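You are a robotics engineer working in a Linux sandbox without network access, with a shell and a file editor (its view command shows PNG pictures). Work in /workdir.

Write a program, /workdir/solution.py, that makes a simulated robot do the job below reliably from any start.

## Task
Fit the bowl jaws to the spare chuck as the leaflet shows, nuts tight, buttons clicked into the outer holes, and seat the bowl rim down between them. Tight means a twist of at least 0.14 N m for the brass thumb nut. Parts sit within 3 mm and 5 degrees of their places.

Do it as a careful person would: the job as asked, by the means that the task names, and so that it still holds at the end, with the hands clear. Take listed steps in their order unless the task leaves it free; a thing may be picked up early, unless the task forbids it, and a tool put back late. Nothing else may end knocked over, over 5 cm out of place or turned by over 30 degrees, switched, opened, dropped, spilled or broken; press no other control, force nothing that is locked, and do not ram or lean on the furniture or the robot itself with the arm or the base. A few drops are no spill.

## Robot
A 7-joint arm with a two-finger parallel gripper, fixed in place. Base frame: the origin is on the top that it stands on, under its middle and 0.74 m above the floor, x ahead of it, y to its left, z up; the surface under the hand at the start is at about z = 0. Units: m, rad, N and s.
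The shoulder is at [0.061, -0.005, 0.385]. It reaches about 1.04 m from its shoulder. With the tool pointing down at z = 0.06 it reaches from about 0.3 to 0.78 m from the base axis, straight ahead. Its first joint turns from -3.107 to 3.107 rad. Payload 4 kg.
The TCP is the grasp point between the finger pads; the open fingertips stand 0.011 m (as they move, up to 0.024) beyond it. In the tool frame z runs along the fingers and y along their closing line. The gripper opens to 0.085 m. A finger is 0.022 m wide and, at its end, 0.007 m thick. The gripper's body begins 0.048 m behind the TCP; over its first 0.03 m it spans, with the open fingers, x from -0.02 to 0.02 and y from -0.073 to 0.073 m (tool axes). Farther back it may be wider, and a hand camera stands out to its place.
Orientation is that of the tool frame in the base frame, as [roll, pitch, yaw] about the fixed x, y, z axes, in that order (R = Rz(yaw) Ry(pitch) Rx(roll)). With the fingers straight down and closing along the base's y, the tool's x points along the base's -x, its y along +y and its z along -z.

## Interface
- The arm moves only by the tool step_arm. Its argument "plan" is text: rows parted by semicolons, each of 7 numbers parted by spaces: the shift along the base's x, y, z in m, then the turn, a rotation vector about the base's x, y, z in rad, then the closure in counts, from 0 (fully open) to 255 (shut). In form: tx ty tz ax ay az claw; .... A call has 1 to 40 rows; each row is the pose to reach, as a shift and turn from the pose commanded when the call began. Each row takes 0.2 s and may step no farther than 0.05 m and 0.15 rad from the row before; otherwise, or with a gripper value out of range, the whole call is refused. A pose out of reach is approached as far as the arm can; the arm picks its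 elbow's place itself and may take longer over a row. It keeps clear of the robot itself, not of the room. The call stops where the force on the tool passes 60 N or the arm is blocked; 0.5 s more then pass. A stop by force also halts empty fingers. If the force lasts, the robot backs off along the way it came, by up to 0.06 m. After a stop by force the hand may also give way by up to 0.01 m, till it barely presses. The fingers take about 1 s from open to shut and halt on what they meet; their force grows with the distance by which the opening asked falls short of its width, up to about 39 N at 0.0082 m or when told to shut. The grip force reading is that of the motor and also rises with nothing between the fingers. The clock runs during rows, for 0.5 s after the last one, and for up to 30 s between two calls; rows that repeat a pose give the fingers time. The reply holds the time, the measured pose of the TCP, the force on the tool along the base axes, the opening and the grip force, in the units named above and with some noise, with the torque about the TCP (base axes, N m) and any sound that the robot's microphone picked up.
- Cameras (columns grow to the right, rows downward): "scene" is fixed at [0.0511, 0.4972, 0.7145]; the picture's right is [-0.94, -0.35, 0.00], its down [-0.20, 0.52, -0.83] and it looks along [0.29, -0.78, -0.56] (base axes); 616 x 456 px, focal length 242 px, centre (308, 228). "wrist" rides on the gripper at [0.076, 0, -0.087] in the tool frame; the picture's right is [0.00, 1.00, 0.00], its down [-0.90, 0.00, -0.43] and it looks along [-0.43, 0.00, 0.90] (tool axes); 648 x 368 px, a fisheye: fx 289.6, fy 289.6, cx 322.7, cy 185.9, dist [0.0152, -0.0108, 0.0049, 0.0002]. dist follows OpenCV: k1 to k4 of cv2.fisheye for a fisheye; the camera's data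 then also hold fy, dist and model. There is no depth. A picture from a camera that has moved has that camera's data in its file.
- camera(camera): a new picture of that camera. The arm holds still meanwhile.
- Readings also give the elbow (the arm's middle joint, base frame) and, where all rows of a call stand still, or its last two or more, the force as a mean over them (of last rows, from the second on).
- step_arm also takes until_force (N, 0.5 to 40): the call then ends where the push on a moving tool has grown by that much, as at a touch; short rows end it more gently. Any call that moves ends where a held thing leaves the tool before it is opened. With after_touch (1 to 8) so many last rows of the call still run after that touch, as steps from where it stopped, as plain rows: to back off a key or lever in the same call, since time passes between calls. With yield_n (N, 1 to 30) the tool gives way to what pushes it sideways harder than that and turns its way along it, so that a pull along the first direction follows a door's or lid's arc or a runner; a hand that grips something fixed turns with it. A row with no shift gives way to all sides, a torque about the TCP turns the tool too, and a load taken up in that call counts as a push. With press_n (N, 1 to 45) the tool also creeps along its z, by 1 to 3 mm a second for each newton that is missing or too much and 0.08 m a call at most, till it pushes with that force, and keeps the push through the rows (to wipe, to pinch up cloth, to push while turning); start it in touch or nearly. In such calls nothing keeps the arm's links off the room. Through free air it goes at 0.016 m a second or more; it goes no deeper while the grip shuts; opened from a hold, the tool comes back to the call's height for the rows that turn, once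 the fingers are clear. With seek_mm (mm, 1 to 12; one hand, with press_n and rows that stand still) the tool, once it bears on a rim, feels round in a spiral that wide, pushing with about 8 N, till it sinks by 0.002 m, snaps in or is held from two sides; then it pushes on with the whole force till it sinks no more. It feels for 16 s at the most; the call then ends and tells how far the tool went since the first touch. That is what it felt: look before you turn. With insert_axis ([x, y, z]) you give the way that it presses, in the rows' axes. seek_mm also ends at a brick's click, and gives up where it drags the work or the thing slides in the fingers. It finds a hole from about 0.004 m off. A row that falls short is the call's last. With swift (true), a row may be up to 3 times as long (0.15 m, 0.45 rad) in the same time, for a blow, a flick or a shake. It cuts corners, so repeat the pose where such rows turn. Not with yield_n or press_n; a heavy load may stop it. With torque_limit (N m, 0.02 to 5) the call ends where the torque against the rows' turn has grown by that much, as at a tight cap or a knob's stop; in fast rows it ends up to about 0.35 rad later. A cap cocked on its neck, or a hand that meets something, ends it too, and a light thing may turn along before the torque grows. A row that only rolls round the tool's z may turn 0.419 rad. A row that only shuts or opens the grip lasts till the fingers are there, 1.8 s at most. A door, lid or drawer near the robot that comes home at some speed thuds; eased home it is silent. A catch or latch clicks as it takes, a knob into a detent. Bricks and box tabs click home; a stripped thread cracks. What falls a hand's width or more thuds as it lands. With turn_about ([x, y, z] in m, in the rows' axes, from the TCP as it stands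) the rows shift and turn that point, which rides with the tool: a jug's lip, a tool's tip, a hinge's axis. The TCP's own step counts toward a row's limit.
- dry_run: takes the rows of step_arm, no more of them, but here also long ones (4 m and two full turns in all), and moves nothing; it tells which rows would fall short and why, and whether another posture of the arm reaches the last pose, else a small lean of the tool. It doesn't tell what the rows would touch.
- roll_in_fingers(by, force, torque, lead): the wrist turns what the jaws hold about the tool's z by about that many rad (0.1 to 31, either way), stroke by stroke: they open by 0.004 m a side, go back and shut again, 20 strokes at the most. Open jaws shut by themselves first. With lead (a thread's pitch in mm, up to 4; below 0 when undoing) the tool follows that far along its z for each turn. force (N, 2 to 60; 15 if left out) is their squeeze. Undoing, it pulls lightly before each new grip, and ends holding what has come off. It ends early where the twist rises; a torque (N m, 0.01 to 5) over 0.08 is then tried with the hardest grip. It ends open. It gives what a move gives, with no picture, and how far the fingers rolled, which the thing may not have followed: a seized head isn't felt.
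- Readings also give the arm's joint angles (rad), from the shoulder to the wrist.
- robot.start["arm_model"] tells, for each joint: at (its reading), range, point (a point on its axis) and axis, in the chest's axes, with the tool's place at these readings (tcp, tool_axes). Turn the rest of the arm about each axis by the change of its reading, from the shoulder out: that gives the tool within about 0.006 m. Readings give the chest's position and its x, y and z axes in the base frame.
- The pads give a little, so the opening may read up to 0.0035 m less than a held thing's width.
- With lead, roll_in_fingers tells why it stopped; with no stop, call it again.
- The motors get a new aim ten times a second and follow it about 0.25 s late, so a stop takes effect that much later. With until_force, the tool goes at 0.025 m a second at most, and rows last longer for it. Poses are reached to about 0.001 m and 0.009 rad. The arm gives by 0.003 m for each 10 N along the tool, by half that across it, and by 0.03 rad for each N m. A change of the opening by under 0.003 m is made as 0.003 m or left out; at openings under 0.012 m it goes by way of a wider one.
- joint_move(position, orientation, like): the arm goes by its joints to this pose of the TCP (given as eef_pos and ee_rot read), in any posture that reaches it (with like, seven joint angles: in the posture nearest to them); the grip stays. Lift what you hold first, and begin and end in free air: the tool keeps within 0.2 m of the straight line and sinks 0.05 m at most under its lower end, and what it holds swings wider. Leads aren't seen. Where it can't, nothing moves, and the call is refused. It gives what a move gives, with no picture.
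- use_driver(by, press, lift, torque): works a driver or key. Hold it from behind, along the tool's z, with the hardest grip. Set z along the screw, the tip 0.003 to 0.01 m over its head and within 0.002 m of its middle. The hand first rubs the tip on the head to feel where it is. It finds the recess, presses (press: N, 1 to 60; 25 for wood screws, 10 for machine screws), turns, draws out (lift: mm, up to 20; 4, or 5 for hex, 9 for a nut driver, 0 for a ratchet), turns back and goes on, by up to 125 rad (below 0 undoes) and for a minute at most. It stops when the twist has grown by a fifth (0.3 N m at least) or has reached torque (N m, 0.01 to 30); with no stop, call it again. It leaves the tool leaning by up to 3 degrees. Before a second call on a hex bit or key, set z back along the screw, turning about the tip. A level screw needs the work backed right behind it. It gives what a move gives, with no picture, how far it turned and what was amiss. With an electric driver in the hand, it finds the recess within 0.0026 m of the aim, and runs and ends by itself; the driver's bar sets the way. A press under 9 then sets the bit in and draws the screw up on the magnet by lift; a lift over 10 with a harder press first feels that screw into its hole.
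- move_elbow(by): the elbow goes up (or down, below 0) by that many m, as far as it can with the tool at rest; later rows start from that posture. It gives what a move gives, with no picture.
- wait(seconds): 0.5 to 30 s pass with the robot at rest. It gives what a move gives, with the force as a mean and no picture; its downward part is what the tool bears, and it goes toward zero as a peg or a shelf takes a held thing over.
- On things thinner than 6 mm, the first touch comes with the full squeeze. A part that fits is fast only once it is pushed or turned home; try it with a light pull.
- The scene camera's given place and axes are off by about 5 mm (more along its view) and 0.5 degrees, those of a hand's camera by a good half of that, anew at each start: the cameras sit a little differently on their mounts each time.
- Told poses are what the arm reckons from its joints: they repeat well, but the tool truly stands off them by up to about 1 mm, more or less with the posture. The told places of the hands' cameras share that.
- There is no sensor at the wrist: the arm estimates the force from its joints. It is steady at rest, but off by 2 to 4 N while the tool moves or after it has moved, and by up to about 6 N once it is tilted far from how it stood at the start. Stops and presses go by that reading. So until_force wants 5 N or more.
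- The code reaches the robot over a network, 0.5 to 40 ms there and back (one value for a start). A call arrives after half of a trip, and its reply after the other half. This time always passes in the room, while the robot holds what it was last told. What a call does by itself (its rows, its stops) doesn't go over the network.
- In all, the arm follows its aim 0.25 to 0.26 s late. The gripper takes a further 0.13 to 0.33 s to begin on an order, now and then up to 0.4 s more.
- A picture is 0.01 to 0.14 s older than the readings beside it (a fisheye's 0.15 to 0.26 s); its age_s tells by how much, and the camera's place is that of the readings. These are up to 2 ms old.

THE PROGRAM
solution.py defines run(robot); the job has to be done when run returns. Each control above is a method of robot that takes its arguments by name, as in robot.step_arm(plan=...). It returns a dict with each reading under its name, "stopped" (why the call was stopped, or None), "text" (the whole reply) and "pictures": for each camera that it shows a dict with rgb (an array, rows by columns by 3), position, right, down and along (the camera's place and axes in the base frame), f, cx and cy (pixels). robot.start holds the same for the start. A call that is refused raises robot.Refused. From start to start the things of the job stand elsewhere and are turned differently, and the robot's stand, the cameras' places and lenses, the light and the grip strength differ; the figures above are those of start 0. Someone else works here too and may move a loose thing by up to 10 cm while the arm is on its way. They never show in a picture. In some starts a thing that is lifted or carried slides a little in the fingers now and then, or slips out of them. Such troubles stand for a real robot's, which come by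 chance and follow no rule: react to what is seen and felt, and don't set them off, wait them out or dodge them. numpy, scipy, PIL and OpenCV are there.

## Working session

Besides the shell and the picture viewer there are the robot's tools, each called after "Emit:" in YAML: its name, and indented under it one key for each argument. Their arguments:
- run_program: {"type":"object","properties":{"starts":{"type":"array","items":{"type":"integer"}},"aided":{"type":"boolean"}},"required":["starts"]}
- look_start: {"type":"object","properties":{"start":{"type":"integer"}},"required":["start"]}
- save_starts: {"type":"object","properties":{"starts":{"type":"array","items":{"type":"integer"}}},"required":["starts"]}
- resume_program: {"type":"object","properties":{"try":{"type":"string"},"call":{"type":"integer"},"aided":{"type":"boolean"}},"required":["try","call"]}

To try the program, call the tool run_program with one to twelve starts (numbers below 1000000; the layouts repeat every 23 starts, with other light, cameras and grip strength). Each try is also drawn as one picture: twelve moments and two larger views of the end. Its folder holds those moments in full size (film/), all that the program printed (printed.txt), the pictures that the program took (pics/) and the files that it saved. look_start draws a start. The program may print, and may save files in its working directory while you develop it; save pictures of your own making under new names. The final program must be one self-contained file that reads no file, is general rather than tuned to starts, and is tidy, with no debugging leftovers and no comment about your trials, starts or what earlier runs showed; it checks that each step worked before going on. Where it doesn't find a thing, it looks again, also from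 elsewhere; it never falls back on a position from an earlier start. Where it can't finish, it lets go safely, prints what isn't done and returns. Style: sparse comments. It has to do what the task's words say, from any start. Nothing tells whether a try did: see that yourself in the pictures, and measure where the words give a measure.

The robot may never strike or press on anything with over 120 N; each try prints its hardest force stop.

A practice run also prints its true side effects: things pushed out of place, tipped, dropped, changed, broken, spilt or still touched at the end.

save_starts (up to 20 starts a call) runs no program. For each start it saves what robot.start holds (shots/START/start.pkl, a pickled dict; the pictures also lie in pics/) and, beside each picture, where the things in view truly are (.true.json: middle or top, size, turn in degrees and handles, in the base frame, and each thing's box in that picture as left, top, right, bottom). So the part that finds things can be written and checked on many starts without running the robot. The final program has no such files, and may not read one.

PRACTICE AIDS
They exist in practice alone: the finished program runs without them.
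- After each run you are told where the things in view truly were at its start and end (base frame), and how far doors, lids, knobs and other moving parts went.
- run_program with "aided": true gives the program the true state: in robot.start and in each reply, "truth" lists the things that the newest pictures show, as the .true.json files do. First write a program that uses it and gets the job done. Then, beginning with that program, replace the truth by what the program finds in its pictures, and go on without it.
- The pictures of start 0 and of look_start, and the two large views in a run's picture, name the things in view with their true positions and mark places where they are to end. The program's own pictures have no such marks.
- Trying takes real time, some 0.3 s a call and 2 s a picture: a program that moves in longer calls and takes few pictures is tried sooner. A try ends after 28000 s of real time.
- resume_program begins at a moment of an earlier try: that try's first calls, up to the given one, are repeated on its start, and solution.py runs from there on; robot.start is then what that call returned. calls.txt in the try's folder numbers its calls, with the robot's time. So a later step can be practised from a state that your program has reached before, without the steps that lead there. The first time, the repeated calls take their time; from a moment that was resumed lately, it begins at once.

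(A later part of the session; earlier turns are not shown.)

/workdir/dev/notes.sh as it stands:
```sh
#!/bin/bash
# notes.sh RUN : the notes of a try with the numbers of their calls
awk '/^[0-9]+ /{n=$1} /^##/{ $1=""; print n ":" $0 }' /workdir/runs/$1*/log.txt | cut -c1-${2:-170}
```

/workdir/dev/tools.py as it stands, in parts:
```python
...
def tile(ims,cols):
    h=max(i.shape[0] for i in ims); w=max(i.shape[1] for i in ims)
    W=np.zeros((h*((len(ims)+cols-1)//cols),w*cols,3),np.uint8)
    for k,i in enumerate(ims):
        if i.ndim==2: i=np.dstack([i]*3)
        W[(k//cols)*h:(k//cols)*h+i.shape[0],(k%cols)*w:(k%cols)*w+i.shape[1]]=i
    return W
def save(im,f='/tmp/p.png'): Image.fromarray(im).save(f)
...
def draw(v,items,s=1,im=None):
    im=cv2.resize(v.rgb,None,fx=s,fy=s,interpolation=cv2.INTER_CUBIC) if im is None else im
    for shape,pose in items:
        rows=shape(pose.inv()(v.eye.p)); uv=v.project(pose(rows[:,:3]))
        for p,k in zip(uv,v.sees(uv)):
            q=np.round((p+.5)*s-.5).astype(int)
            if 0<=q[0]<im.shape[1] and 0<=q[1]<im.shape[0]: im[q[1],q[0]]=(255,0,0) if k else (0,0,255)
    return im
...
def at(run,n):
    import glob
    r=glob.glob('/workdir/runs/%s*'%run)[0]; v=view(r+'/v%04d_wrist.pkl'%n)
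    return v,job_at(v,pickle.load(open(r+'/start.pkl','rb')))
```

Emit:
run_program:
  starts: [622,624,626,628,630,632,634,636,638,640,642,644]

```text
start 622: the program ran to its end; ended at 3198 s after 1248 calls; force stops 0; side effects: none; picture: runs/034_start622/film.png
truly, at the start (base frame, m): spare chuck middle [0.5, -0.028, 0.051], turned -39.0 degrees; jaw plate middle [0.708, -0.242, 0.023], turned 135.0 degrees; jaw plate middle [0.611, -0.146, 0.023], turned 135.0 degrees; jaw plate middle [0.619, -0.388, 0.019], turned 62.0 degrees; jaw plate middle [0.541, -0.217, 0.023], turned 135.0 degrees; turned bowl middle [0.261, 0.075, 0.046], turned 137.0 degrees; brass thumb nut middle [0.78, -0.201, 0.025], turned 135.0 degrees; rubber button middle [0.425, 0.139, 0.022], turned 137.0 degrees; rubber button middle [0.389, 0.174, 0.022], turned 137.0 degrees; brass thumb nut middle [0.738, -0.158, 0.025], turned 135.0 degrees; rubber button middle [0.353, 0.208, 0.022], turned 137.0 degrees; rubber button middle [0.316, 0.242, 0.022], turned 137.0 degrees; brass thumb nut middle [0.695, -0.116, 0.025], turned 135.0 degrees; rubber button middle [0.391, 0.103, 0.022], turned 137.0 degrees; rubber button middle [0.355, 0.137, 0.022], turned 137.0 degrees; brass thumb nut middle [0.652, -0.074, 0.025], turned 135.0 degrees
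truly, at the end (base frame, m): spare chuck middle [0.5, -0.029, 0.051], turned -39.0 degrees; jaw plate middle [0.463, 0.001, 0.085], turned 51.0 degrees; jaw plate middle [0.47, -0.066, 0.085], turned 141.0 degrees; jaw plate middle [0.537, -0.058, 0.085], turned -128.0 degrees; jaw plate middle [0.529, 0.008, 0.085], turned -39.0 degrees; turned bowl middle [0.5, -0.029, 0.118], turned -104.0 degrees; rubber button middle [0.438, -0.01, 0.093], turned 137.0 degrees; rubber button middle [0.443, -0.06, 0.093], turned 122.0 degrees; rubber button middle [0.482, -0.091, 0.093], turned 121.0 degrees; rubber button middle [0.518, 0.034, 0.094], turned 156.0 degrees; rubber button middle [0.557, 0.002, 0.094], turned 122.0 degrees; rubber button middle [0.562, -0.047, 0.094], turned 137.0 degrees; rubber button middle [0.531, -0.086, 0.093], turned 108.0 degrees; rubber button middle [0.468, 0.028, 0.095], turned 126.0 degrees; bowl jaws leaflet middle [0.272, -0.227, 0.133], turned 131.0 degrees; jaw board middle [0.646, -0.208, 0.013], turned 135.0 degrees
[57] Trying again: the jaw plate slipped out of the fingers.
[164] Trying again: the jaw plate slipped out of the fingers.
[324] Trying again: the thumb nut slipped out of the fingers.
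[480] Trying again: the fingers did not take the thumb nut.
[639] Trying again: a jaw plate is upside down.
[1147] Trying again: the button slipped out of the fingers.
[1245] The jaws are fitted and the bowl is seated.

start 624: the program ran to its end; ended at 3379 s after 1342 calls; force stops 0; side effects: none; picture: runs/034_start624/film.png
truly, at the start (base frame, m): spare chuck middle [0.494, -0.029, 0.051], turned 122.0 degrees; jaw plate middle [0.716, -0.25, 0.023], turned 135.0 degrees; jaw plate middle [0.62, -0.154, 0.023], turned 135.0 degrees; jaw plate middle [0.641, -0.413, 0.018], turned 71.0 degrees; jaw plate middle [0.549, -0.225, 0.023], turned 135.0 degrees; turned bowl middle [0.265, 0.074, 0.046], turned 139.0 degrees; brass thumb nut middle [0.786, -0.185, 0.025], turned 87.0 degrees; rubber button middle [0.426, 0.145, 0.022], turned 139.0 degrees; rubber button middle [0.389, 0.178, 0.022], turned 139.0 degrees; brass thumb nut middle [0.746, -0.166, 0.025], turned 135.0 degrees; rubber button middle [0.351, 0.211, 0.022], turned 139.0 degrees; rubber button middle [0.313, 0.244, 0.022], turned 139.0 degrees; brass thumb nut middle [0.724, -0.126, 0.025], turned 13.0 degrees; rubber button middle [0.393, 0.107, 0.022], turned 139.0 degrees; rubber button middle [0.356, 0.14, 0.022], turned 139.0 degrees; brass thumb nut middle [0.661, -0.081, 0.025], turned 135.0 degrees
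truly, at the end (base frame, m): spare chuck middle [0.494, -0.029, 0.051], turned 122.0 degrees; jaw plate middle [0.454, -0.055, 0.085], turned 122.0 degrees; jaw plate middle [0.535, -0.004, 0.085], turned -58.0 degrees; jaw plate middle [0.47, 0.011, 0.085], turned 32.0 degrees; jaw plate middle [0.52, -0.069, 0.085], turned -147.0 degrees; turned bowl middle [0.495, -0.029, 0.118], turned -101.0 degrees; rubber button middle [0.506, -0.094, 0.094], turned 17.0 degrees; rubber button middle [0.547, -0.066, 0.093], turned 65.0 degrees; rubber button middle [0.43, -0.041, 0.093], turned 63.0 degrees; rubber button middle [0.457, -0.083, 0.094], turned 49.0 degrees; rubber button middle [0.442, 0.009, 0.093], turned 109.0 degrees; rubber button middle [0.559, -0.018, 0.093], turned 4.0 degrees; rubber button middle [0.484, 0.035, 0.094], turned 109.0 degrees; rubber button middle [0.532, 0.024, 0.094], turned 64.0 degrees; bowl jaws leaflet middle [0.313, -0.257, 0.133], turned 132.0 degrees; button board middle [0.304, 0.119, 0.009], turned 139.0 degrees
[42] Trying again: the jaw plate slipped out of the fingers.
[148] Trying again: the jaw plate slipped out of the fingers.
[325] Trying again: the thumb nut slipped out of the fingers.
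[623] Trying again: the button slipped out of the fingers.
[725] Trying again: a jaw plate is upside down.
[1339] The jaws are fitted and the bowl is seated.

start 626: the program ran to its end; ended at 2331 s after 980 calls; force stops 0; side effects: none; picture: runs/034_start626/film.png
truly, at the start (base frame, m): spare chuck middle [0.501, 0.074, 0.051], turned -123.0 degrees; jaw plate middle [0.23, -0.233, 0.02], turned -140.0 degrees; jaw plate middle [0.409, -0.112, 0.023], turned -160.0 degrees; jaw plate middle [0.18, -0.08, 0.02], turned -104.0 degrees; jaw plate middle [0.376, -0.026, 0.023], turned -145.0 degrees; turned bowl middle [0.628, 0.278, 0.046], turned 37.0 degrees; brass thumb nut middle [0.316, -0.286, 0.025], turned -105.0 degrees; rubber button middle [0.703, 0.134, 0.022], turned 37.0 degrees; brass thumb nut middle [0.372, -0.229, 0.025], turned 38.0 degrees; rubber button middle [0.743, 0.164, 0.022], turned 37.0 degrees; rubber button middle [0.783, 0.194, 0.022], turned 37.0 degrees; brass thumb nut middle [0.42, -0.192, 0.025], turned 38.0 degrees; rubber button middle [0.673, 0.175, 0.022], turned 37.0 degrees; brass thumb nut middle [0.467, -0.155, 0.025], turned 38.0 degrees; rubber button middle [0.713, 0.204, 0.022], turned 37.0 degrees; rubber button middle [0.753, 0.234, 0.022], turned 37.0 degrees
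truly, at the end (base frame, m): spare chuck middle [0.501, 0.074, 0.051], turned -123.0 degrees; jaw plate middle [0.461, 0.1, 0.085], turned 57.0 degrees; jaw plate middle [0.54, 0.048, 0.085], turned -123.0 degrees; jaw plate middle [0.527, 0.113, 0.085], turned -34.0 degrees; jaw plate middle [0.475, 0.034, 0.085], turned 147.0 degrees; turned bowl middle [0.501, 0.074, 0.118], turned 37.0 degrees; rubber button middle [0.448, 0.037, 0.094], turned 104.0 degrees; rubber button middle [0.564, 0.062, 0.094], turned 82.0 degrees; rubber button middle [0.489, 0.01, 0.094], turned 81.0 degrees; rubber button middle [0.464, 0.128, 0.094], turned 66.0 degrees; rubber button middle [0.555, 0.11, 0.094], turned 52.0 degrees; rubber button middle [0.437, 0.086, 0.094], turned 96.0 degrees; rubber button middle [0.537, 0.02, 0.094], turned 36.0 degrees; rubber button middle [0.513, 0.137, 0.094], turned 66.0 degrees; bowl jaws leaflet middle [0.367, 0.302, 0.133], turned 45.0 degrees; button board middle [0.663, 0.23, 0.009], turned 37.0 degrees
[87] Trying again: the jaw plate slipped out of the fingers.
[276] Trying again: the jaw plate slipped out of the fingers.
[322] Trying again: the thumb nut slipped out of the fingers.
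[345] Trying again: the thumb nut slipped out of the fingers.
[613] Trying again: the button slipped out of the fingers.
[977] The jaws are fitted and the bowl is seated.

start 628: the program ran to its end; ended at 1765 s after 745 calls; force stops 0; side effects: bj nut0 on the floor; picture: runs/034_start628/film.png
truly, at the start (base frame, m): spare chuck middle [0.489, -0.047, 0.051], turned 144.0 degrees; jaw plate middle [0.744, -0.293, 0.023], turned 128.0 degrees; jaw plate middle [0.661, -0.185, 0.023], turned 128.0 degrees; jaw plate middle [0.637, -0.438, 0.015], turned 113.0 degrees; jaw plate middle [0.582, -0.246, 0.023], turned 128.0 degrees; turned bowl middle [0.301, 0.053, 0.046], turned 135.0 degrees; brass thumb nut middle [0.821, -0.261, 0.025], turned 128.0 degrees; rubber button middle [0.467, 0.113, 0.022], turned 135.0 degrees; rubber button middle [0.431, 0.148, 0.022], turned 135.0 degrees; brass thumb nut middle [0.764, -0.212, 0.025], turned 159.0 degrees; rubber button middle [0.396, 0.184, 0.022], turned 135.0 degrees; rubber button middle [0.361, 0.219, 0.022], turned 135.0 degrees; brass thumb nut middle [0.748, -0.166, 0.025], turned 128.0 degrees; rubber button middle [0.431, 0.078, 0.022], turned 135.0 degrees; rubber button middle [0.396, 0.113, 0.022], turned 135.0 degrees; brass thumb nut middle [0.712, -0.119, 0.025], turned 128.0 degrees
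truly, at the end (base frame, m): spare chuck middle [0.489, -0.047, 0.051], turned 144.0 degrees; jaw plate middle [0.451, -0.019, 0.085], turned 54.0 degrees; jaw plate middle [0.527, -0.075, 0.085], turned -125.0 degrees; jaw plate middle [0.518, -0.008, 0.085], turned -36.0 degrees; jaw plate middle [0.461, -0.085, 0.085], turned 143.0 degrees; turned bowl middle [0.301, 0.053, 0.046], turned 135.0 degrees; rubber button middle [0.467, 0.113, 0.022], turned 135.0 degrees; rubber button middle [0.431, 0.148, 0.022], turned 135.0 degrees; brass thumb nut middle [0.47, -0.073, 0.097], turned 151.0 degrees; rubber button middle [0.396, 0.184, 0.022], turned 135.0 degrees; rubber button middle [0.361, 0.219, 0.022], turned 135.0 degrees; brass thumb nut middle [0.462, -0.027, 0.097], turned 106.0 degrees; rubber button middle [0.431, 0.078, 0.022], turned 135.0 degrees; rubber button middle [0.396, 0.113, 0.022], turned 135.0 degrees; brass thumb nut middle [0.509, -0.02, 0.097], turned 121.0 degrees; rubber button middle [0.361, 0.148, 0.022], turned 135.0 degrees
[55] Trying again: the jaw plate slipped out of the fingers.
[106] Trying again: the jaw plate slipped out of the fingers.
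[203] Trying again: the jaw plate slipped out of the fingers.
[408] Trying again: the thumb nut slipped out of the fingers.
[459] Trying again: a thumb nut is not to be found.
[494] Trying again: a thumb nut is not to be found.
[529] Trying again: a thumb nut is not to be found.
[564] Trying again: a thumb nut is not to be found.
[599] Trying again: a thumb nut is not to be found.
[634] Trying again: a thumb nut is not to be found.
[669] Trying again: a thumb nut is not to be found.
[704] Trying again: a thumb nut is not to be found.
[739] Trying again: a thumb nut is not to be found.
[742] Stopped: a thumb nut is not to be found. Not fitted: 1 x thumb nut, 8 x button, 1 x bowl.

start 630: the program ran to its end; ended at 3078 s after 1218 calls; force stops 0; side effects: none; picture: runs/034_start630/film.png
truly, at the start (base frame, m): spare chuck middle [0.562, -0.095, 0.051], turned 149.0 degrees; jaw plate middle [0.784, -0.322, 0.023], turned 136.0 degrees; jaw plate middle [0.686, -0.228, 0.023], turned 136.0 degrees; jaw plate middle [0.755, -0.461, 0.02], turned 98.0 degrees; jaw plate middle [0.617, -0.3, 0.023], turned 136.0 degrees; turned bowl middle [0.347, 0.01, 0.046], turned 140.0 degrees; brass thumb nut middle [0.84, -0.283, 0.025], turned -146.0 degrees; rubber button middle [0.507, 0.085, 0.022], turned 140.0 degrees; rubber button middle [0.468, 0.117, 0.022], turned 140.0 degrees; rubber button middle [0.43, 0.149, 0.022], turned 140.0 degrees; rubber button middle [0.391, 0.181, 0.022], turned 140.0 degrees; rubber button middle [0.475, 0.047, 0.022], turned 140.0 degrees; rubber button middle [0.436, 0.079, 0.022], turned 140.0 degrees; rubber button middle [0.398, 0.111, 0.022], turned 140.0 degrees; rubber button middle [0.359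, 0.143, 0.022], turned 140.0 degrees; button board middle [0.385, 0.056, 0.009], turned 140.0 degrees
truly, at the end (base frame, m): spare chuck middle [0.562, -0.095, 0.051], turned 149.0 degrees; jaw plate middle [0.602, -0.12, 0.085], turned -121.0 degrees; jaw plate middle [0.587, -0.055, 0.085], turned -31.0 degrees; jaw plate middle [0.522, -0.071, 0.085], turned 58.0 degrees; jaw plate middle [0.538, -0.136, 0.085], turned 149.0 degrees; turned bowl middle [0.563, -0.096, 0.118], turned -175.0 degrees; rubber button middle [0.498, -0.086, 0.094], turned 126.0 degrees; rubber button middle [0.572, -0.031, 0.094], turned -107.0 degrees; rubber button middle [0.51, -0.133, 0.094], turned 127.0 degrees; rubber button middle [0.524, -0.043, 0.094], turned 66.0 degrees; rubber button middle [0.626, -0.105, 0.093], turned 110.0 degrees; rubber button middle [0.615, -0.057, 0.093], turned -39.0 degrees; rubber button middle [0.552, -0.159, 0.094], turned 66.0 degrees; rubber button middle [0.6, -0.147, 0.093], turned 67.0 degrees; bowl jaws leaflet middle [0.383, -0.319, 0.133], turned 134.0 degrees; button board middle [0.385, 0.056, 0.009], turned 140.0 degrees
[70] Trying again: the jaw plate slipped out of the fingers.
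[120] Trying again: the jaw plate slipped out of the fingers.
[294] Trying again: the thumb nut slipped out of the fingers.
[588] Trying again: the button slipped out of the fingers.
[686] Trying again: a jaw plate is upside down.
[1215] The jaws are fitted and the bowl is seated.

start 632: the program ran to its end; ended at 1895 s after 846 calls; force stops 0; side effects: none; picture: runs/034_start632/film.png
truly, at the start (base frame, m): spare chuck middle [0.51, -0.046, 0.051], turned 149.0 degrees; jaw plate middle [0.751, -0.285, 0.023], turned 135.0 degrees; jaw plate middle [0.655, -0.189, 0.023], turned 135.0 degrees; jaw plate middle [0.596, -0.407, 0.005], turned -39.0 degrees; jaw plate middle [0.584, -0.26, 0.023], turned 135.0 degrees; turned bowl middle [0.304, 0.055, 0.046], turned 136.0 degrees; rubber button middle [0.469, 0.117, 0.022], turned 136.0 degrees; rubber button middle [0.433, 0.152, 0.022], turned 136.0 degrees; rubber button middle [0.397, 0.187, 0.022], turned 136.0 degrees; rubber button middle [0.361, 0.222, 0.022], turned 136.0 degrees; brass thumb nut middle [0.739, -0.159, 0.025], turned 135.0 degrees; rubber button middle [0.434, 0.082, 0.022], turned 136.0 degrees; rubber button middle [0.398, 0.116, 0.022], turned 136.0 degrees; brass thumb nut middle [0.697, -0.117, 0.025], turned 135.0 degrees; rubber button middle [0.362, 0.151, 0.022], turned 136.0 degrees; rubber button middle [0.326, 0.186, 0.022], turned 136.0 degrees
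truly, at the end (base frame, m): spare chuck middle [0.51, -0.046, 0.051], turned 148.0 degrees; jaw plate middle [0.551, -0.071, 0.085], turned -122.0 degrees; jaw plate middle [0.47, -0.022, 0.085], turned -122.0 degrees; jaw plate middle [0.536, -0.006, 0.085], turned -32.0 degrees; jaw plate middle [0.486, -0.087, 0.085], turned 149.0 degrees; turned bowl middle [0.304, 0.055, 0.046], turned 136.0 degrees; rubber button middle [0.469, 0.117, 0.022], turned 136.0 degrees; rubber button middle [0.433, 0.152, 0.022], turned 136.0 degrees; brass thumb nut middle [0.493, -0.075, 0.097], turned 128.0 degrees; rubber button middle [0.397, 0.187, 0.022], turned 136.0 degrees; rubber button middle [0.361, 0.222, 0.022], turned 136.0 degrees; brass thumb nut middle [0.482, -0.029, 0.097], turned 166.0 degrees; rubber button middle [0.434, 0.082, 0.022], turned 136.0 degrees; rubber button middle [0.398, 0.116, 0.022], turned 136.0 degrees; brass thumb nut middle [0.528, -0.018, 0.097], turned -133.0 degrees; rubber button middle [0.362, 0.151, 0.022], turned 136.0 degrees
[76] Trying again: a jaw plate is not where it was.
[94] Trying again: the jaw plate slipped out of the fingers.
[135] Trying again: the jaw plate slipped out of the fingers.
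[187] Trying again: the jaw plate slipped out of the fingers.
[253] Trying again: the jaw plate slipped out of the fingers.
[308] Trying again: the thumb nut slipped out of the fingers.
[383] Trying again: the thumb nut slipped out of the fingers.
[509] Trying again: the thumb nut slipped out of the fingers.
[560] Trying again: a thumb nut is not to be found.
[595] Trying again: a thumb nut is not to be found.
[630] Trying again: a thumb nut is not to be found.
[665] Trying again: a thumb nut is not to be found.
[700] Trying again: a thumb nut is not to be found.
[735] Trying again: a thumb nut is not to be found.
[770] Trying again: a thumb nut is not to be found.
[805] Trying again: a thumb nut is not to be found.
[840] Trying again: a thumb nut is not to be found.
[843] Stopped: a thumb nut is not to be found. Not fitted: 1 x thumb nut, 8 x button, 1 x bowl.

start 634: the program ran to its end; ended at 1608 s after 630 calls; force stops 0; side effects: none; picture: runs/034_start634/film.png
truly, at the start (base frame, m): spare chuck middle [0.531, -0.125, 0.051], turned -117.0 degrees; jaw plate middle [0.751, -0.356, 0.023], turned 135.0 degrees; jaw plate middle [0.655, -0.26, 0.023], turned 135.0 degrees; jaw plate middle [0.702, -0.476, 0.023], turned -160.0 degrees; jaw plate middle [0.584, -0.331, 0.023], turned 135.0 degrees; turned bowl middle [0.302, -0.033, 0.046], turned 141.0 degrees; rubber button middle [0.461, 0.045, 0.022], turned 141.0 degrees; rubber button middle [0.422, 0.076, 0.022], turned 141.0 degrees; brass thumb nut middle [0.781, -0.272, 0.025], turned 135.0 degrees; rubber button middle [0.383, 0.107, 0.022], turned 141.0 degrees; rubber button middle [0.344, 0.139, 0.022], turned 141.0 degrees; brass thumb nut middle [0.739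, -0.23, 0.025], turned 135.0 degrees; rubber button middle [0.43, 0.006, 0.022], turned 141.0 degrees; rubber button middle [0.391, 0.037, 0.022], turned 141.0 degrees; brass thumb nut middle [0.721, -0.192, 0.025], turned -3.0 degrees; rubber button middle [0.352, 0.068, 0.022], turned 141.0 degrees
truly, at the end (base frame, m): spare chuck middle [0.531, -0.125, 0.051], turned -118.0 degrees; jaw plate middle [0.489, -0.103, 0.085], turned 62.0 degrees; jaw plate middle [0.509, -0.167, 0.085], turned 153.0 degrees; jaw plate middle [0.553, -0.083, 0.085], turned -28.0 degrees; jaw plate middle [0.573, -0.147, 0.085], turned -118.0 degrees; turned bowl middle [0.302, -0.033, 0.046], turned 141.0 degrees; brass thumb nut middle [0.546, -0.096, 0.097], turned 141.0 degrees; rubber button middle [0.461, 0.045, 0.022], turned 141.0 degrees; rubber button middle [0.422, 0.076, 0.022], turned 141.0 degrees; brass thumb nut middle [0.502, -0.11, 0.097], turned 128.0 degrees; rubber button middle [0.383, 0.107, 0.022], turned 141.0 degrees; rubber button middle [0.344, 0.139, 0.022], turned 141.0 degrees; brass thumb nut middle [0.56, -0.14, 0.097], turned 37.0 degrees; rubber button middle [0.43, 0.006, 0.022], turned 141.0 degrees; rubber button middle [0.391, 0.037, 0.022], turned 141.0 degrees; brass thumb nut middle [0.526, -0.118, 0.079], turned 40.0 degrees
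[42] Trying again: the jaw plate slipped out of the fingers.
[175] Trying again: the jaw plate slipped out of the fingers.
[281] Trying again: the thumb nut slipped out of the fingers.
[292] Trying again: a thumb nut is not where it was.
[306] Trying again: a thumb nut is not where it was.
[313] Trying again: a thumb nut is not where it was.
[324] Trying again: a thumb nut is not where it was.
[338] Trying again: a thumb nut is not where it was.
[345] Trying again: a thumb nut is not where it was.
[359] Trying again: a thumb nut is not where it was.
[426] Trying again: the fingers did not take the thumb nut.
[437] Trying again: a thumb nut is not where it was.
[451] Trying again: a thumb nut is not where it was.
[519] Trying again: a thumb nut is not where it was.
[530] Trying again: a thumb nut is not where it was.
[541] Trying again: a thumb nut is not where it was.
[552] Trying again: a thumb nut is not where it was.
[563] Trying again: a thumb nut is not where it was.
[574] Trying again: a thumb nut is not where it was.
[588] Trying again: a thumb nut is not where it was.
[599] Trying again: a thumb nut is not where it was.
[613] Trying again: a thumb nut is not where it was.
[624] Trying again: a thumb nut is not where it was.
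[627] Stopped: a thumb nut is not where it was. Not fitted: 1 x thumb nut, 8 x button, 1 x bowl.

start 636: the program ran to its end; ended at 3973 s after 1473 calls; force stops 0; side effects: none; picture: runs/034_start636/film.png
truly, at the start (base frame, m): spare chuck middle [0.515, -0.098, 0.051], turned 132.0 degrees; jaw plate middle [0.751, -0.285, 0.023], turned 135.0 degrees; jaw plate middle [0.655, -0.189, 0.023], turned 135.0 degrees; jaw plate middle [0.699, -0.445, 0.02], turned -177.0 degrees; jaw plate middle [0.584, -0.26, 0.023], turned 135.0 degrees; turned bowl middle [0.283, 0.049, 0.046], turned 131.0 degrees; brass thumb nut middle [0.81, -0.234, 0.025], turned -2.0 degrees; rubber button middle [0.453, 0.098, 0.022], turned 131.0 degrees; rubber button middle [0.42, 0.135, 0.022], turned 131.0 degrees; brass thumb nut middle [0.781, -0.202, 0.025], turned 135.0 degrees; rubber button middle [0.387, 0.173, 0.022], turned 131.0 degrees; rubber button middle [0.354, 0.211, 0.022], turned 131.0 degrees; brass thumb nut middle [0.759, -0.163, 0.025], turned 76.0 degrees; rubber button middle [0.415, 0.065, 0.022], turned 131.0 degrees; rubber button middle [0.382, 0.102, 0.022], turned 131.0 degrees; brass thumb nut middle [0.696, -0.117, 0.025], turned 135.0 degrees
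truly, at the end (base frame, m): spare chuck middle [0.515, -0.098, 0.051], turned 132.0 degrees; jaw plate middle [0.551, -0.067, 0.085], turned -49.0 degrees; jaw plate middle [0.48, -0.129, 0.085], turned 132.0 degrees; jaw plate middle [0.547, -0.133, 0.085], turned -138.0 degrees; jaw plate middle [0.484, -0.063, 0.085], turned 42.0 degrees; turned bowl middle [0.515, -0.098, 0.118], turned 101.0 degrees; rubber button middle [0.574, -0.126, 0.093], turned 115.0 degrees; rubber button middle [0.577, -0.077, 0.094], turned 107.0 degrees; rubber button middle [0.544, -0.04, 0.094], turned 109.0 degrees; rubber button middle [0.494, -0.037, 0.094], turned 117.0 degrees; rubber button middle [0.457, -0.07, 0.094], turned 101.0 degrees; rubber button middle [0.454, -0.119, 0.094], turned 106.0 degrees; rubber button middle [0.487, -0.156, 0.094], turned 86.0 degrees; rubber button middle [0.537, -0.159, 0.094], turned 117.0 degrees; bowl jaws leaflet middle [0.339, -0.288, 0.133], turned 136.0 degrees; jaw board middle [0.689, -0.251, 0.013], turned 135.0 degrees
[45] Trying again: the jaw plate slipped out of the fingers.
[141] Trying again: the jaw plate slipped out of the fingers.
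[238] Trying again: the thumb nut slipped out of the fingers.
[620] Trying again: a jaw plate is upside down.
[727] Trying again: a jaw plate is not where it was.
[920] Trying again: a jaw plate is upside down.
[1184] Trying again: the button slipped out of the fingers.
[1470] The jaws are fitted and the bowl is seated.

start 638: the program ran to its end; ended at 1873 s after 790 calls; force stops 0; side effects: none; picture: runs/034_start638/film.png
truly, at the start (base frame, m): spare chuck middle [0.544, -0.037, 0.051], turned 138.0 degrees; jaw plate middle [0.781, -0.348, 0.022], turned -138.0 degrees; jaw plate middle [0.66, -0.178, 0.023], turned 134.0 degrees; jaw plate middle [0.637, -0.385, 0.018], turned -7.0 degrees; jaw plate middle [0.588, -0.247, 0.023], turned 134.0 degrees; turned bowl middle [0.29, 0.058, 0.046], turned 132.0 degrees; brass thumb nut middle [0.805, -0.232, 0.025], turned -101.0 degrees; rubber button middle [0.459, 0.109, 0.022], turned 132.0 degrees; rubber button middle [0.425, 0.146, 0.022], turned 132.0 degrees; brass thumb nut middle [0.786, -0.192, 0.025], turned 134.0 degrees; rubber button middle [0.392, 0.183, 0.022], turned 132.0 degrees; rubber button middle [0.359, 0.22, 0.022], turned 132.0 degrees; brass thumb nut middle [0.745, -0.149, 0.025], turned 134.0 degrees; rubber button middle [0.421, 0.075, 0.022], turned 132.0 degrees; rubber button middle [0.388, 0.113, 0.022], turned 132.0 degrees; brass thumb nut middle [0.703, -0.106, 0.025], turned 134.0 degrees
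truly, at the end (base frame, m): spare chuck middle [0.544, -0.037, 0.051], turned 138.0 degrees; jaw plate middle [0.58, -0.069, 0.085], turned 48.0 degrees; jaw plate middle [0.513, -0.073, 0.085], turned 138.0 degrees; jaw plate middle [0.576, -0.002, 0.085], turned -42.0 degrees; jaw plate middle [0.509, -0.006, 0.085], turned 48.0 degrees; turned bowl middle [0.29, 0.058, 0.046], turned 132.0 degrees; brass thumb nut middle [0.52, -0.015, 0.097], turned -123.0 degrees; brass thumb nut middle [0.569, -0.059, 0.097], turned 126.0 degrees; brass thumb nut middle [0.536, -0.037, 0.079], turned -28.0 degrees; rubber button middle [0.421, 0.075, 0.022], turned 132.0 degrees; rubber button middle [0.388, 0.113, 0.022], turned 132.0 degrees; brass thumb nut middle [0.566, -0.013, 0.097], turned 100.0 degrees; rubber button middle [0.355, 0.15, 0.022], turned 132.0 degrees; rubber button middle [0.321, 0.187, 0.022], turned 132.0 degrees; button board middle [0.334, 0.098, 0.009], turned 132.0 degrees; bowl jaws leaflet middle [0.299, -0.258, 0.133], turned 129.0 degrees
[84] Trying again: the jaw plate slipped out of the fingers.
[235] Trying again: the jaw plate slipped out of the fingers.
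[341] Trying again: the thumb nut slipped out of the fingers.
[362] Trying again: the fingers did not take the thumb nut.
[384] Trying again: the fingers did not take the thumb nut.
[406] Trying again: the fingers did not take the thumb nut.
[479] Trying again: the fingers did not take the thumb nut.
[502] Trying again: the fingers did not take the thumb nut.
[524] Trying again: the fingers did not take the thumb nut.
[596] Trying again: the fingers did not take the thumb nut.
[616] Trying again: the fingers did not take the thumb nut.
[636] Trying again: the fingers did not take the thumb nut.
[658] Trying again: the fingers did not take the thumb nut.
[680] Trying again: the fingers did not take the thumb nut.
[703] Trying again: the fingers did not take the thumb nut.
[724] Trying again: the fingers did not take the thumb nut.
[744] Trying again: the fingers did not take the thumb nut.
[764] Trying again: the fingers did not take the thumb nut.
[784] Trying again: the fingers did not take the thumb nut.
[787] Stopped: the fingers did not take the thumb nut. Not fitted: 1 x thumb nut, 8 x button, 1 x bowl.

start 640: the program ran to its end; ended at 3967 s after 1541 calls; force stops 0; side effects: none; picture: runs/034_start640/film.png
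truly, at the start (base frame, m): spare chuck middle [0.48, 0.002, 0.051], turned 138.0 degrees; jaw plate middle [0.698, -0.248, 0.023], turned 133.0 degrees; jaw plate middle [0.606, -0.148, 0.023], turned 133.0 degrees; jaw plate middle [0.646, -0.396, 0.021], turned 111.0 degrees; jaw plate middle [0.532, -0.216, 0.023], turned 133.0 degrees; turned bowl middle [0.254, 0.084, 0.046], turned 132.0 degrees; rubber button middle [0.423, 0.135, 0.022], turned 132.0 degrees; rubber button middle [0.39, 0.172, 0.022], turned 132.0 degrees; rubber button middle [0.356, 0.209, 0.022], turned 132.0 degrees; rubber button middle [0.323, 0.247, 0.022], turned 132.0 degrees; rubber button middle [0.386, 0.102, 0.022], turned 132.0 degrees; rubber button middle [0.352, 0.139, 0.022], turned 132.0 degrees; brass thumb nut middle [0.65, -0.077, 0.025], turned 133.0 degrees; rubber button middle [0.319, 0.176, 0.022], turned 132.0 degrees; rubber button middle [0.285, 0.213, 0.022], turned 132.0 degrees; button board middle [0.298, 0.124, 0.009], turned 132.0 degrees
truly, at the end (base frame, m): spare chuck middle [0.48, 0.002, 0.051], turned 138.0 degrees; jaw plate middle [0.515, -0.029, 0.085], turned -131.0 degrees; jaw plate middle [0.445, 0.034, 0.085], turned 48.0 degrees; jaw plate middle [0.512, 0.037, 0.085], turned -42.0 degrees; jaw plate middle [0.448, -0.033, 0.085], turned 138.0 degrees; turned bowl middle [0.48, 0.002, 0.118], turned -108.0 degrees; rubber button middle [0.421, -0.025, 0.094], turned -129.0 degrees; rubber button middle [0.539, 0.03, 0.093], turned 117.0 degrees; rubber button middle [0.453, 0.061, 0.094], turned 117.0 degrees; rubber button middle [0.458, -0.059, 0.094], turned 118.0 degrees; rubber button middle [0.419, 0.024, 0.093], turned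 102.0 degrees; rubber button middle [0.541, -0.019, 0.093], turned -17.0 degrees; rubber button middle [0.508, -0.056, 0.093], turned 101.0 degrees; rubber button middle [0.502, 0.063, 0.094], turned -168.0 degrees; button board middle [0.298, 0.124, 0.009], turned 132.0 degrees; bowl jaws leaflet middle [0.265, -0.225, 0.133], turned 140.0 degrees
[34] Trying again: a jaw plate is not where it was.
[54] Trying again: the jaw plate slipped out of the fingers.
[187] Trying again: the jaw plate slipped out of the fingers.
[237] Trying again: the thumb nut slipped out of the fingers.
[420] Trying again: the fingers did not take the thumb nut.
[453] Trying again: the thumb nut does not go onto its seat.
[458] Trying again: the thumb nut does not sit square in the fingers.
[611] Trying again: a jaw plate is upside down.
[905] Trying again: a jaw plate is upside down.
[1164] Trying again: the button slipped out of the fingers.
[1538] The jaws are fitted and the bowl is seated.

start 642: the program ran to its end; ended at 1565 s after 573 calls; force stops 0; side effects: none; picture: runs/034_start642/film.png
truly, at the start (base frame, m): spare chuck middle [0.476, -0.167, 0.051], turned -142.0 degrees; jaw plate middle [0.711, -0.384, 0.023], turned 138.0 degrees; jaw plate middle [0.609, -0.294, 0.023], turned 138.0 degrees; jaw plate middle [0.613, -0.475, 0.023], turned -92.0 degrees; jaw plate middle [0.543, -0.368, 0.023], turned 138.0 degrees; turned bowl middle [0.26, -0.06, 0.046], turned 134.0 degrees; brass thumb nut middle [0.781, -0.338, 0.025], turned 138.0 degrees; rubber button middle [0.427, -0.004, 0.022], turned 134.0 degrees; rubber button middle [0.392, 0.032, 0.022], turned 134.0 degrees; brass thumb nut middle [0.736, -0.299, 0.025], turned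 138.0 degrees; rubber button middle [0.358, 0.068, 0.022], turned 134.0 degrees; rubber button middle [0.323, 0.105, 0.022], turned 134.0 degrees; brass thumb nut middle [0.691, -0.259, 0.025], turned 138.0 degrees; rubber button middle [0.391, -0.038, 0.022], turned 134.0 degrees; rubber button middle [0.356, -0.002, 0.022], turned 134.0 degrees; brass thumb nut middle [0.646, -0.219, 0.025], turned 138.0 degrees
truly, at the end (base frame, m): spare chuck middle [0.476, -0.167, 0.051], turned -142.0 degrees; jaw plate middle [0.447, -0.129, 0.085], turned 39.0 degrees; jaw plate middle [0.439, -0.197, 0.085], turned 128.0 degrees; jaw plate middle [0.514, -0.138, 0.085], turned -52.0 degrees; jaw plate middle [0.506, -0.204, 0.085], turned 38.0 degrees; turned bowl middle [0.26, -0.06, 0.046], turned 134.0 degrees; brass thumb nut middle [0.48, -0.16, 0.082], turned -174.0 degrees; rubber button middle [0.427, -0.004, 0.022], turned 134.0 degrees; rubber button middle [0.392, 0.032, 0.022], turned 134.0 degrees; brass thumb nut middle [0.497, -0.193, 0.097], turned 132.0 degrees; rubber button middle [0.358, 0.068, 0.022], turned 134.0 degrees; rubber button middle [0.323, 0.105, 0.022], turned 134.0 degrees; brass thumb nut middle [0.451, -0.187, 0.097], turned -108.0 degrees; rubber button middle [0.391, -0.038, 0.022], turned 134.0 degrees; rubber button middle [0.356, -0.002, 0.022], turned 134.0 degrees; brass thumb nut middle [0.502, -0.147, 0.097], turned 176.0 degrees
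[54] Trying again: the jaw plate slipped out of the fingers.
[131] Trying again: the jaw plate slipped out of the fingers.
[389] Trying again: the thumb nut slipped out of the fingers.
[409] Trying again: the fingers did not take the thumb nut.
[429] Trying again: the fingers did not take the thumb nut.
[447] Trying again: the fingers did not take the thumb nut.
[467] Trying again: the fingers did not take the thumb nut.
[485] Trying again: the fingers did not take the thumb nut.
[505] Trying again: the fingers did not take the thumb nut.
[525] Trying again: the fingers did not take the thumb nut.
[545] Trying again: the fingers did not take the thumb nut.
[567] Trying again: the fingers did not take the thumb nut.
[570] Stopped: the fingers did not take the thumb nut. Not fitted: 1 x thumb nut, 8 x button, 1 x bowl.

start 644: the program ran to its end; ended at 2165 s after 930 calls; force stops 0; side effects: none; picture: runs/034_start644/film.png
truly, at the start (base frame, m): spare chuck middle [0.5, -0.064, 0.051], turned 139.0 degrees; jaw plate middle [0.751, -0.285, 0.023], turned 135.0 degrees; jaw plate middle [0.623, -0.167, 0.023], turned 126.0 degrees; jaw plate middle [0.725, -0.415, 0.021], turned 12.0 degrees; jaw plate middle [0.584, -0.26, 0.023], turned 135.0 degrees; turned bowl middle [0.285, 0.042, 0.046], turned 131.0 degrees; brass thumb nut middle [0.824, -0.244, 0.025], turned 135.0 degrees; rubber button middle [0.455, 0.091, 0.022], turned 131.0 degrees; rubber button middle [0.422, 0.129, 0.022], turned 131.0 degrees; brass thumb nut middle [0.781, -0.218, 0.025], turned -97.0 degrees; rubber button middle [0.389, 0.166, 0.022], turned 131.0 degrees; rubber button middle [0.357, 0.204, 0.022], turned 131.0 degrees; brass thumb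 nut middle [0.739, -0.159, 0.025], turned 135.0 degrees; rubber button middle [0.417, 0.058, 0.022], turned 131.0 degrees; rubber button middle [0.385, 0.096, 0.022], turned 131.0 degrees; brass thumb nut middle [0.696, -0.117, 0.025], turned 135.0 degrees
truly, at the end (base frame, m): spare chuck middle [0.5, -0.064, 0.051], turned 139.0 degrees; jaw plate middle [0.464, -0.033, 0.085], turned 49.0 degrees; jaw plate middle [0.536, -0.095, 0.085], turned -129.0 degrees; jaw plate middle [0.531, -0.028, 0.085], turned -41.0 degrees; jaw plate middle [0.47, -0.1, 0.085], turned 140.0 degrees; turned bowl middle [0.501, -0.064, 0.118], turned 116.0 degrees; rubber button middle [0.558, -0.035, 0.093], turned 131.0 degrees; rubber button middle [0.562, -0.083, 0.093], turned 71.0 degrees; rubber button middle [0.443, -0.094, 0.094], turned 104.0 degrees; rubber button middle [0.471, -0.006, 0.094], turned 101.0 degrees; rubber button middle [0.439, -0.044, 0.094], turned 119.0 degrees; rubber button middle [0.521, -0.002, 0.094], turned 22.0 degrees; rubber button middle [0.481, -0.126, 0.094], turned 146.0 degrees; rubber button middle [0.531, -0.122, 0.094], turned 101.0 degrees; bowl jaws leaflet middle [0.315, -0.273, 0.133], turned 133.0 degrees; button board middle [0.33, 0.082, 0.009], turned 131.0 degrees
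[74] Trying again: the jaw plate slipped out of the fingers.
[200] Trying again: the jaw plate slipped out of the fingers.
[254] Trying again: the thumb nut slipped out of the fingers.
[724] Trying again: the button slipped out of the fingers.
[927] The jaws are fitted and the bowl is seated.
```

```bash
cd /workdir/dev; cp -r src src_034; for s in 632 634 638 642; do echo == $s; ./notes.sh 034_start$s 140 | grep -E 'DROP|located thumb|Trying|grip' | tail -n +8 | head -22; done; cat > t29.py <<'E'
from tools import *
import re
ims=[]
def cams(run): return sorted(int(f[-14:-10]) for f in glob.glob('/workdir/runs/%s/v*'%run))
for run,n0 in (('034_start634',281),('034_start638',341),('034_start642',389)):
    for n in [c for c in cams(run) if c>n0][0:3:2]:
        v,j=at(run,n); ims.append(draw(v,[(p.kind.shape,p.pose) for p in j.room.loose if p.kind.upright is L.NUT]))
save(tile(ims,2))
ims=[at('034_start632',n)[0].rgb for n in [c for c in cams('034_start632') if c>509][:15]]
save(tile(ims,3),'/tmp/q.png')
E
python3 t29.py
```

```text
== 632
149: grip 0.0585 0.0 0.225 True
178: grip 0.0585 0.0 0.5 True
187: Trying again: the jaw plate slipped out of the fingers.
201: grip 0.0585 0.0 0.225 True
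247: grip 0.0585 0.0 0.0 True
253: Trying again: the jaw plate slipped out of the fingers.
267: grip 0.0585 0.0 0.0 True
298: located thumb nut 0 [ 0.6961 -0.1165 0.032 ]
298: grip 0.0208 0.0 0.0 True
308: Trying again: the thumb nut slipped out of the fingers.
322: located thumb nut 0 [ 0.6867 -0.1055 0.032 ]
322: grip 0.0208 0.0 0.0 True
375: located thumb nut 0 [ 0.7386 -0.159 0.032 ]
375: grip 0.0208 0.0 0.0 True
383: Trying again: the thumb nut slipped out of the fingers.
397: located thumb nut 0 [ 0.6641 -0.1869 0.032 ]
397: grip 0.0208 0.0 0.0 True
450: located thumb nut 0 [ 0.7814 -0.2013 0.032 ]
450: grip 0.0208 5.0 0.1745 True
502: located thumb nut 0 [ 0.8239 -0.2434 0.032 ]
502: grip 0.0208 15.0 0.5236 True
509: Trying again: the thumb nut slipped out of the fingers.
== 634
166: grip 0.0585 0.0 0.0 True
174: DROP [ 0.5604 -0.1201 0.1497]
175: Trying again: the jaw plate slipped out of the fingers.
189: grip 0.0585 0.0 0.0 True
218: located thumb nut 0 [ 0.739 -0.2299 0.032 ]
218: grip 0.0208 0.0 0.0 True
271: located thumb nut 0 [ 0.7209 -0.1914 0.032 ]
271: grip 0.0208 0.0 0.0 True
280: DROP [ 0.528 -0.1187 0.1498]
281: Trying again: the thumb nut slipped out of the fingers.
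292: Trying again: a thumb nut is not where it was.
306: Trying again: a thumb nut is not where it was.
313: Trying again: a thumb nut is not where it was.
324: Trying again: a thumb nut is not where it was.
338: Trying again: a thumb nut is not where it was.
345: Trying again: a thumb nut is not where it was.
359: Trying again: a thumb nut is not where it was.
369: located thumb nut 0 [ 0.7815 -0.2719 0.032 ]
369: grip 0.0208 10.0 0.3491 True
422: located thumb nut 0 [ 0.5342 -0.1178 0.104 ]
422: grip 0.0208 0.0 1.2 True
426: Trying again: the fingers did not take the thumb nut.
== 638
227: grip 0.0585 0.0 0.0 True
234: DROP [ 0.5916 -0.1095 0.1501]
235: Trying again: the jaw plate slipped out of the fingers.
249: grip 0.0585 0.0 0.0 True
277: located thumb nut 0 [ 0.7039 -0.1062 0.032 ]
277: grip 0.0208 0.0 0.0 True
332: located thumb nut 0 [ 0.7456 -0.1491 0.032 ]
332: grip 0.0208 0.0 0.0 True
340: DROP [ 0.5615 -0.0398 0.1498]
341: Trying again: the thumb nut slipped out of the fingers.
355: located thumb nut 1 [ 0.5353 -0.0374 0.1108]
355: grip 0.0208 50.0 1.7453 True
362: Trying again: the fingers did not take the thumb nut.
376: located thumb nut 1 [ 0.5361 -0.0364 0.1108]
376: grip 0.0208 50.0 1.7453 True
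384: Trying again: the fingers did not take the thumb nut.
398: located thumb nut 1 [ 0.5357 -0.0366 0.1108]
398: grip 0.0208 55.0 1.9199 True
406: Trying again: the fingers did not take the thumb nut.
420: located thumb nut 0 [ 0.7871 -0.1925 0.032 ]
420: grip 0.0208 10.0 0.3491 True
472: located thumb nut 1 [ 0.5362 -0.0364 0.1108]
== 642
131: Trying again: the jaw plate slipped out of the fingers.
145: grip 0.0585 15.0 0.5236 True
191: grip 0.0585 0.0 0.0 True
219: located thumb nut 0 [ 0.6901 -0.2588 0.032 ]
219: grip 0.0208 0.0 0.0 True
271: located thumb nut 0 [ 0.6452 -0.2193 0.032 ]
271: grip 0.0208 0.0 0.0 True
324: located thumb nut 0 [ 0.7349 -0.2988 0.032 ]
324: grip 0.0208 5.0 0.1745 True
378: located thumb nut 0 [ 0.78 -0.3388 0.032 ]
378: grip 0.0208 15.0 0.5236 True
388: DROP [ 0.4614 -0.1458 0.1501]
389: Trying again: the thumb nut slipped out of the fingers.
403: located thumb nut 0 [ 0.4727 -0.1783 0.104 ]
403: grip 0.0208 0.0 0.0 True
409: Trying again: the fingers did not take the thumb nut.
423: located thumb nut 0 [ 0.4874 -0.1672 0.104 ]
423: grip 0.0208 0.0 0.0 True
429: Trying again: the fingers did not take the thumb nut.
443: located thumb nut 0 [ 0.4741 -0.1625 0.104 ]
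443: grip 0.0208 -5.0 0.3927 True
447: Trying again: the fingers did not take the thumb nut.
```

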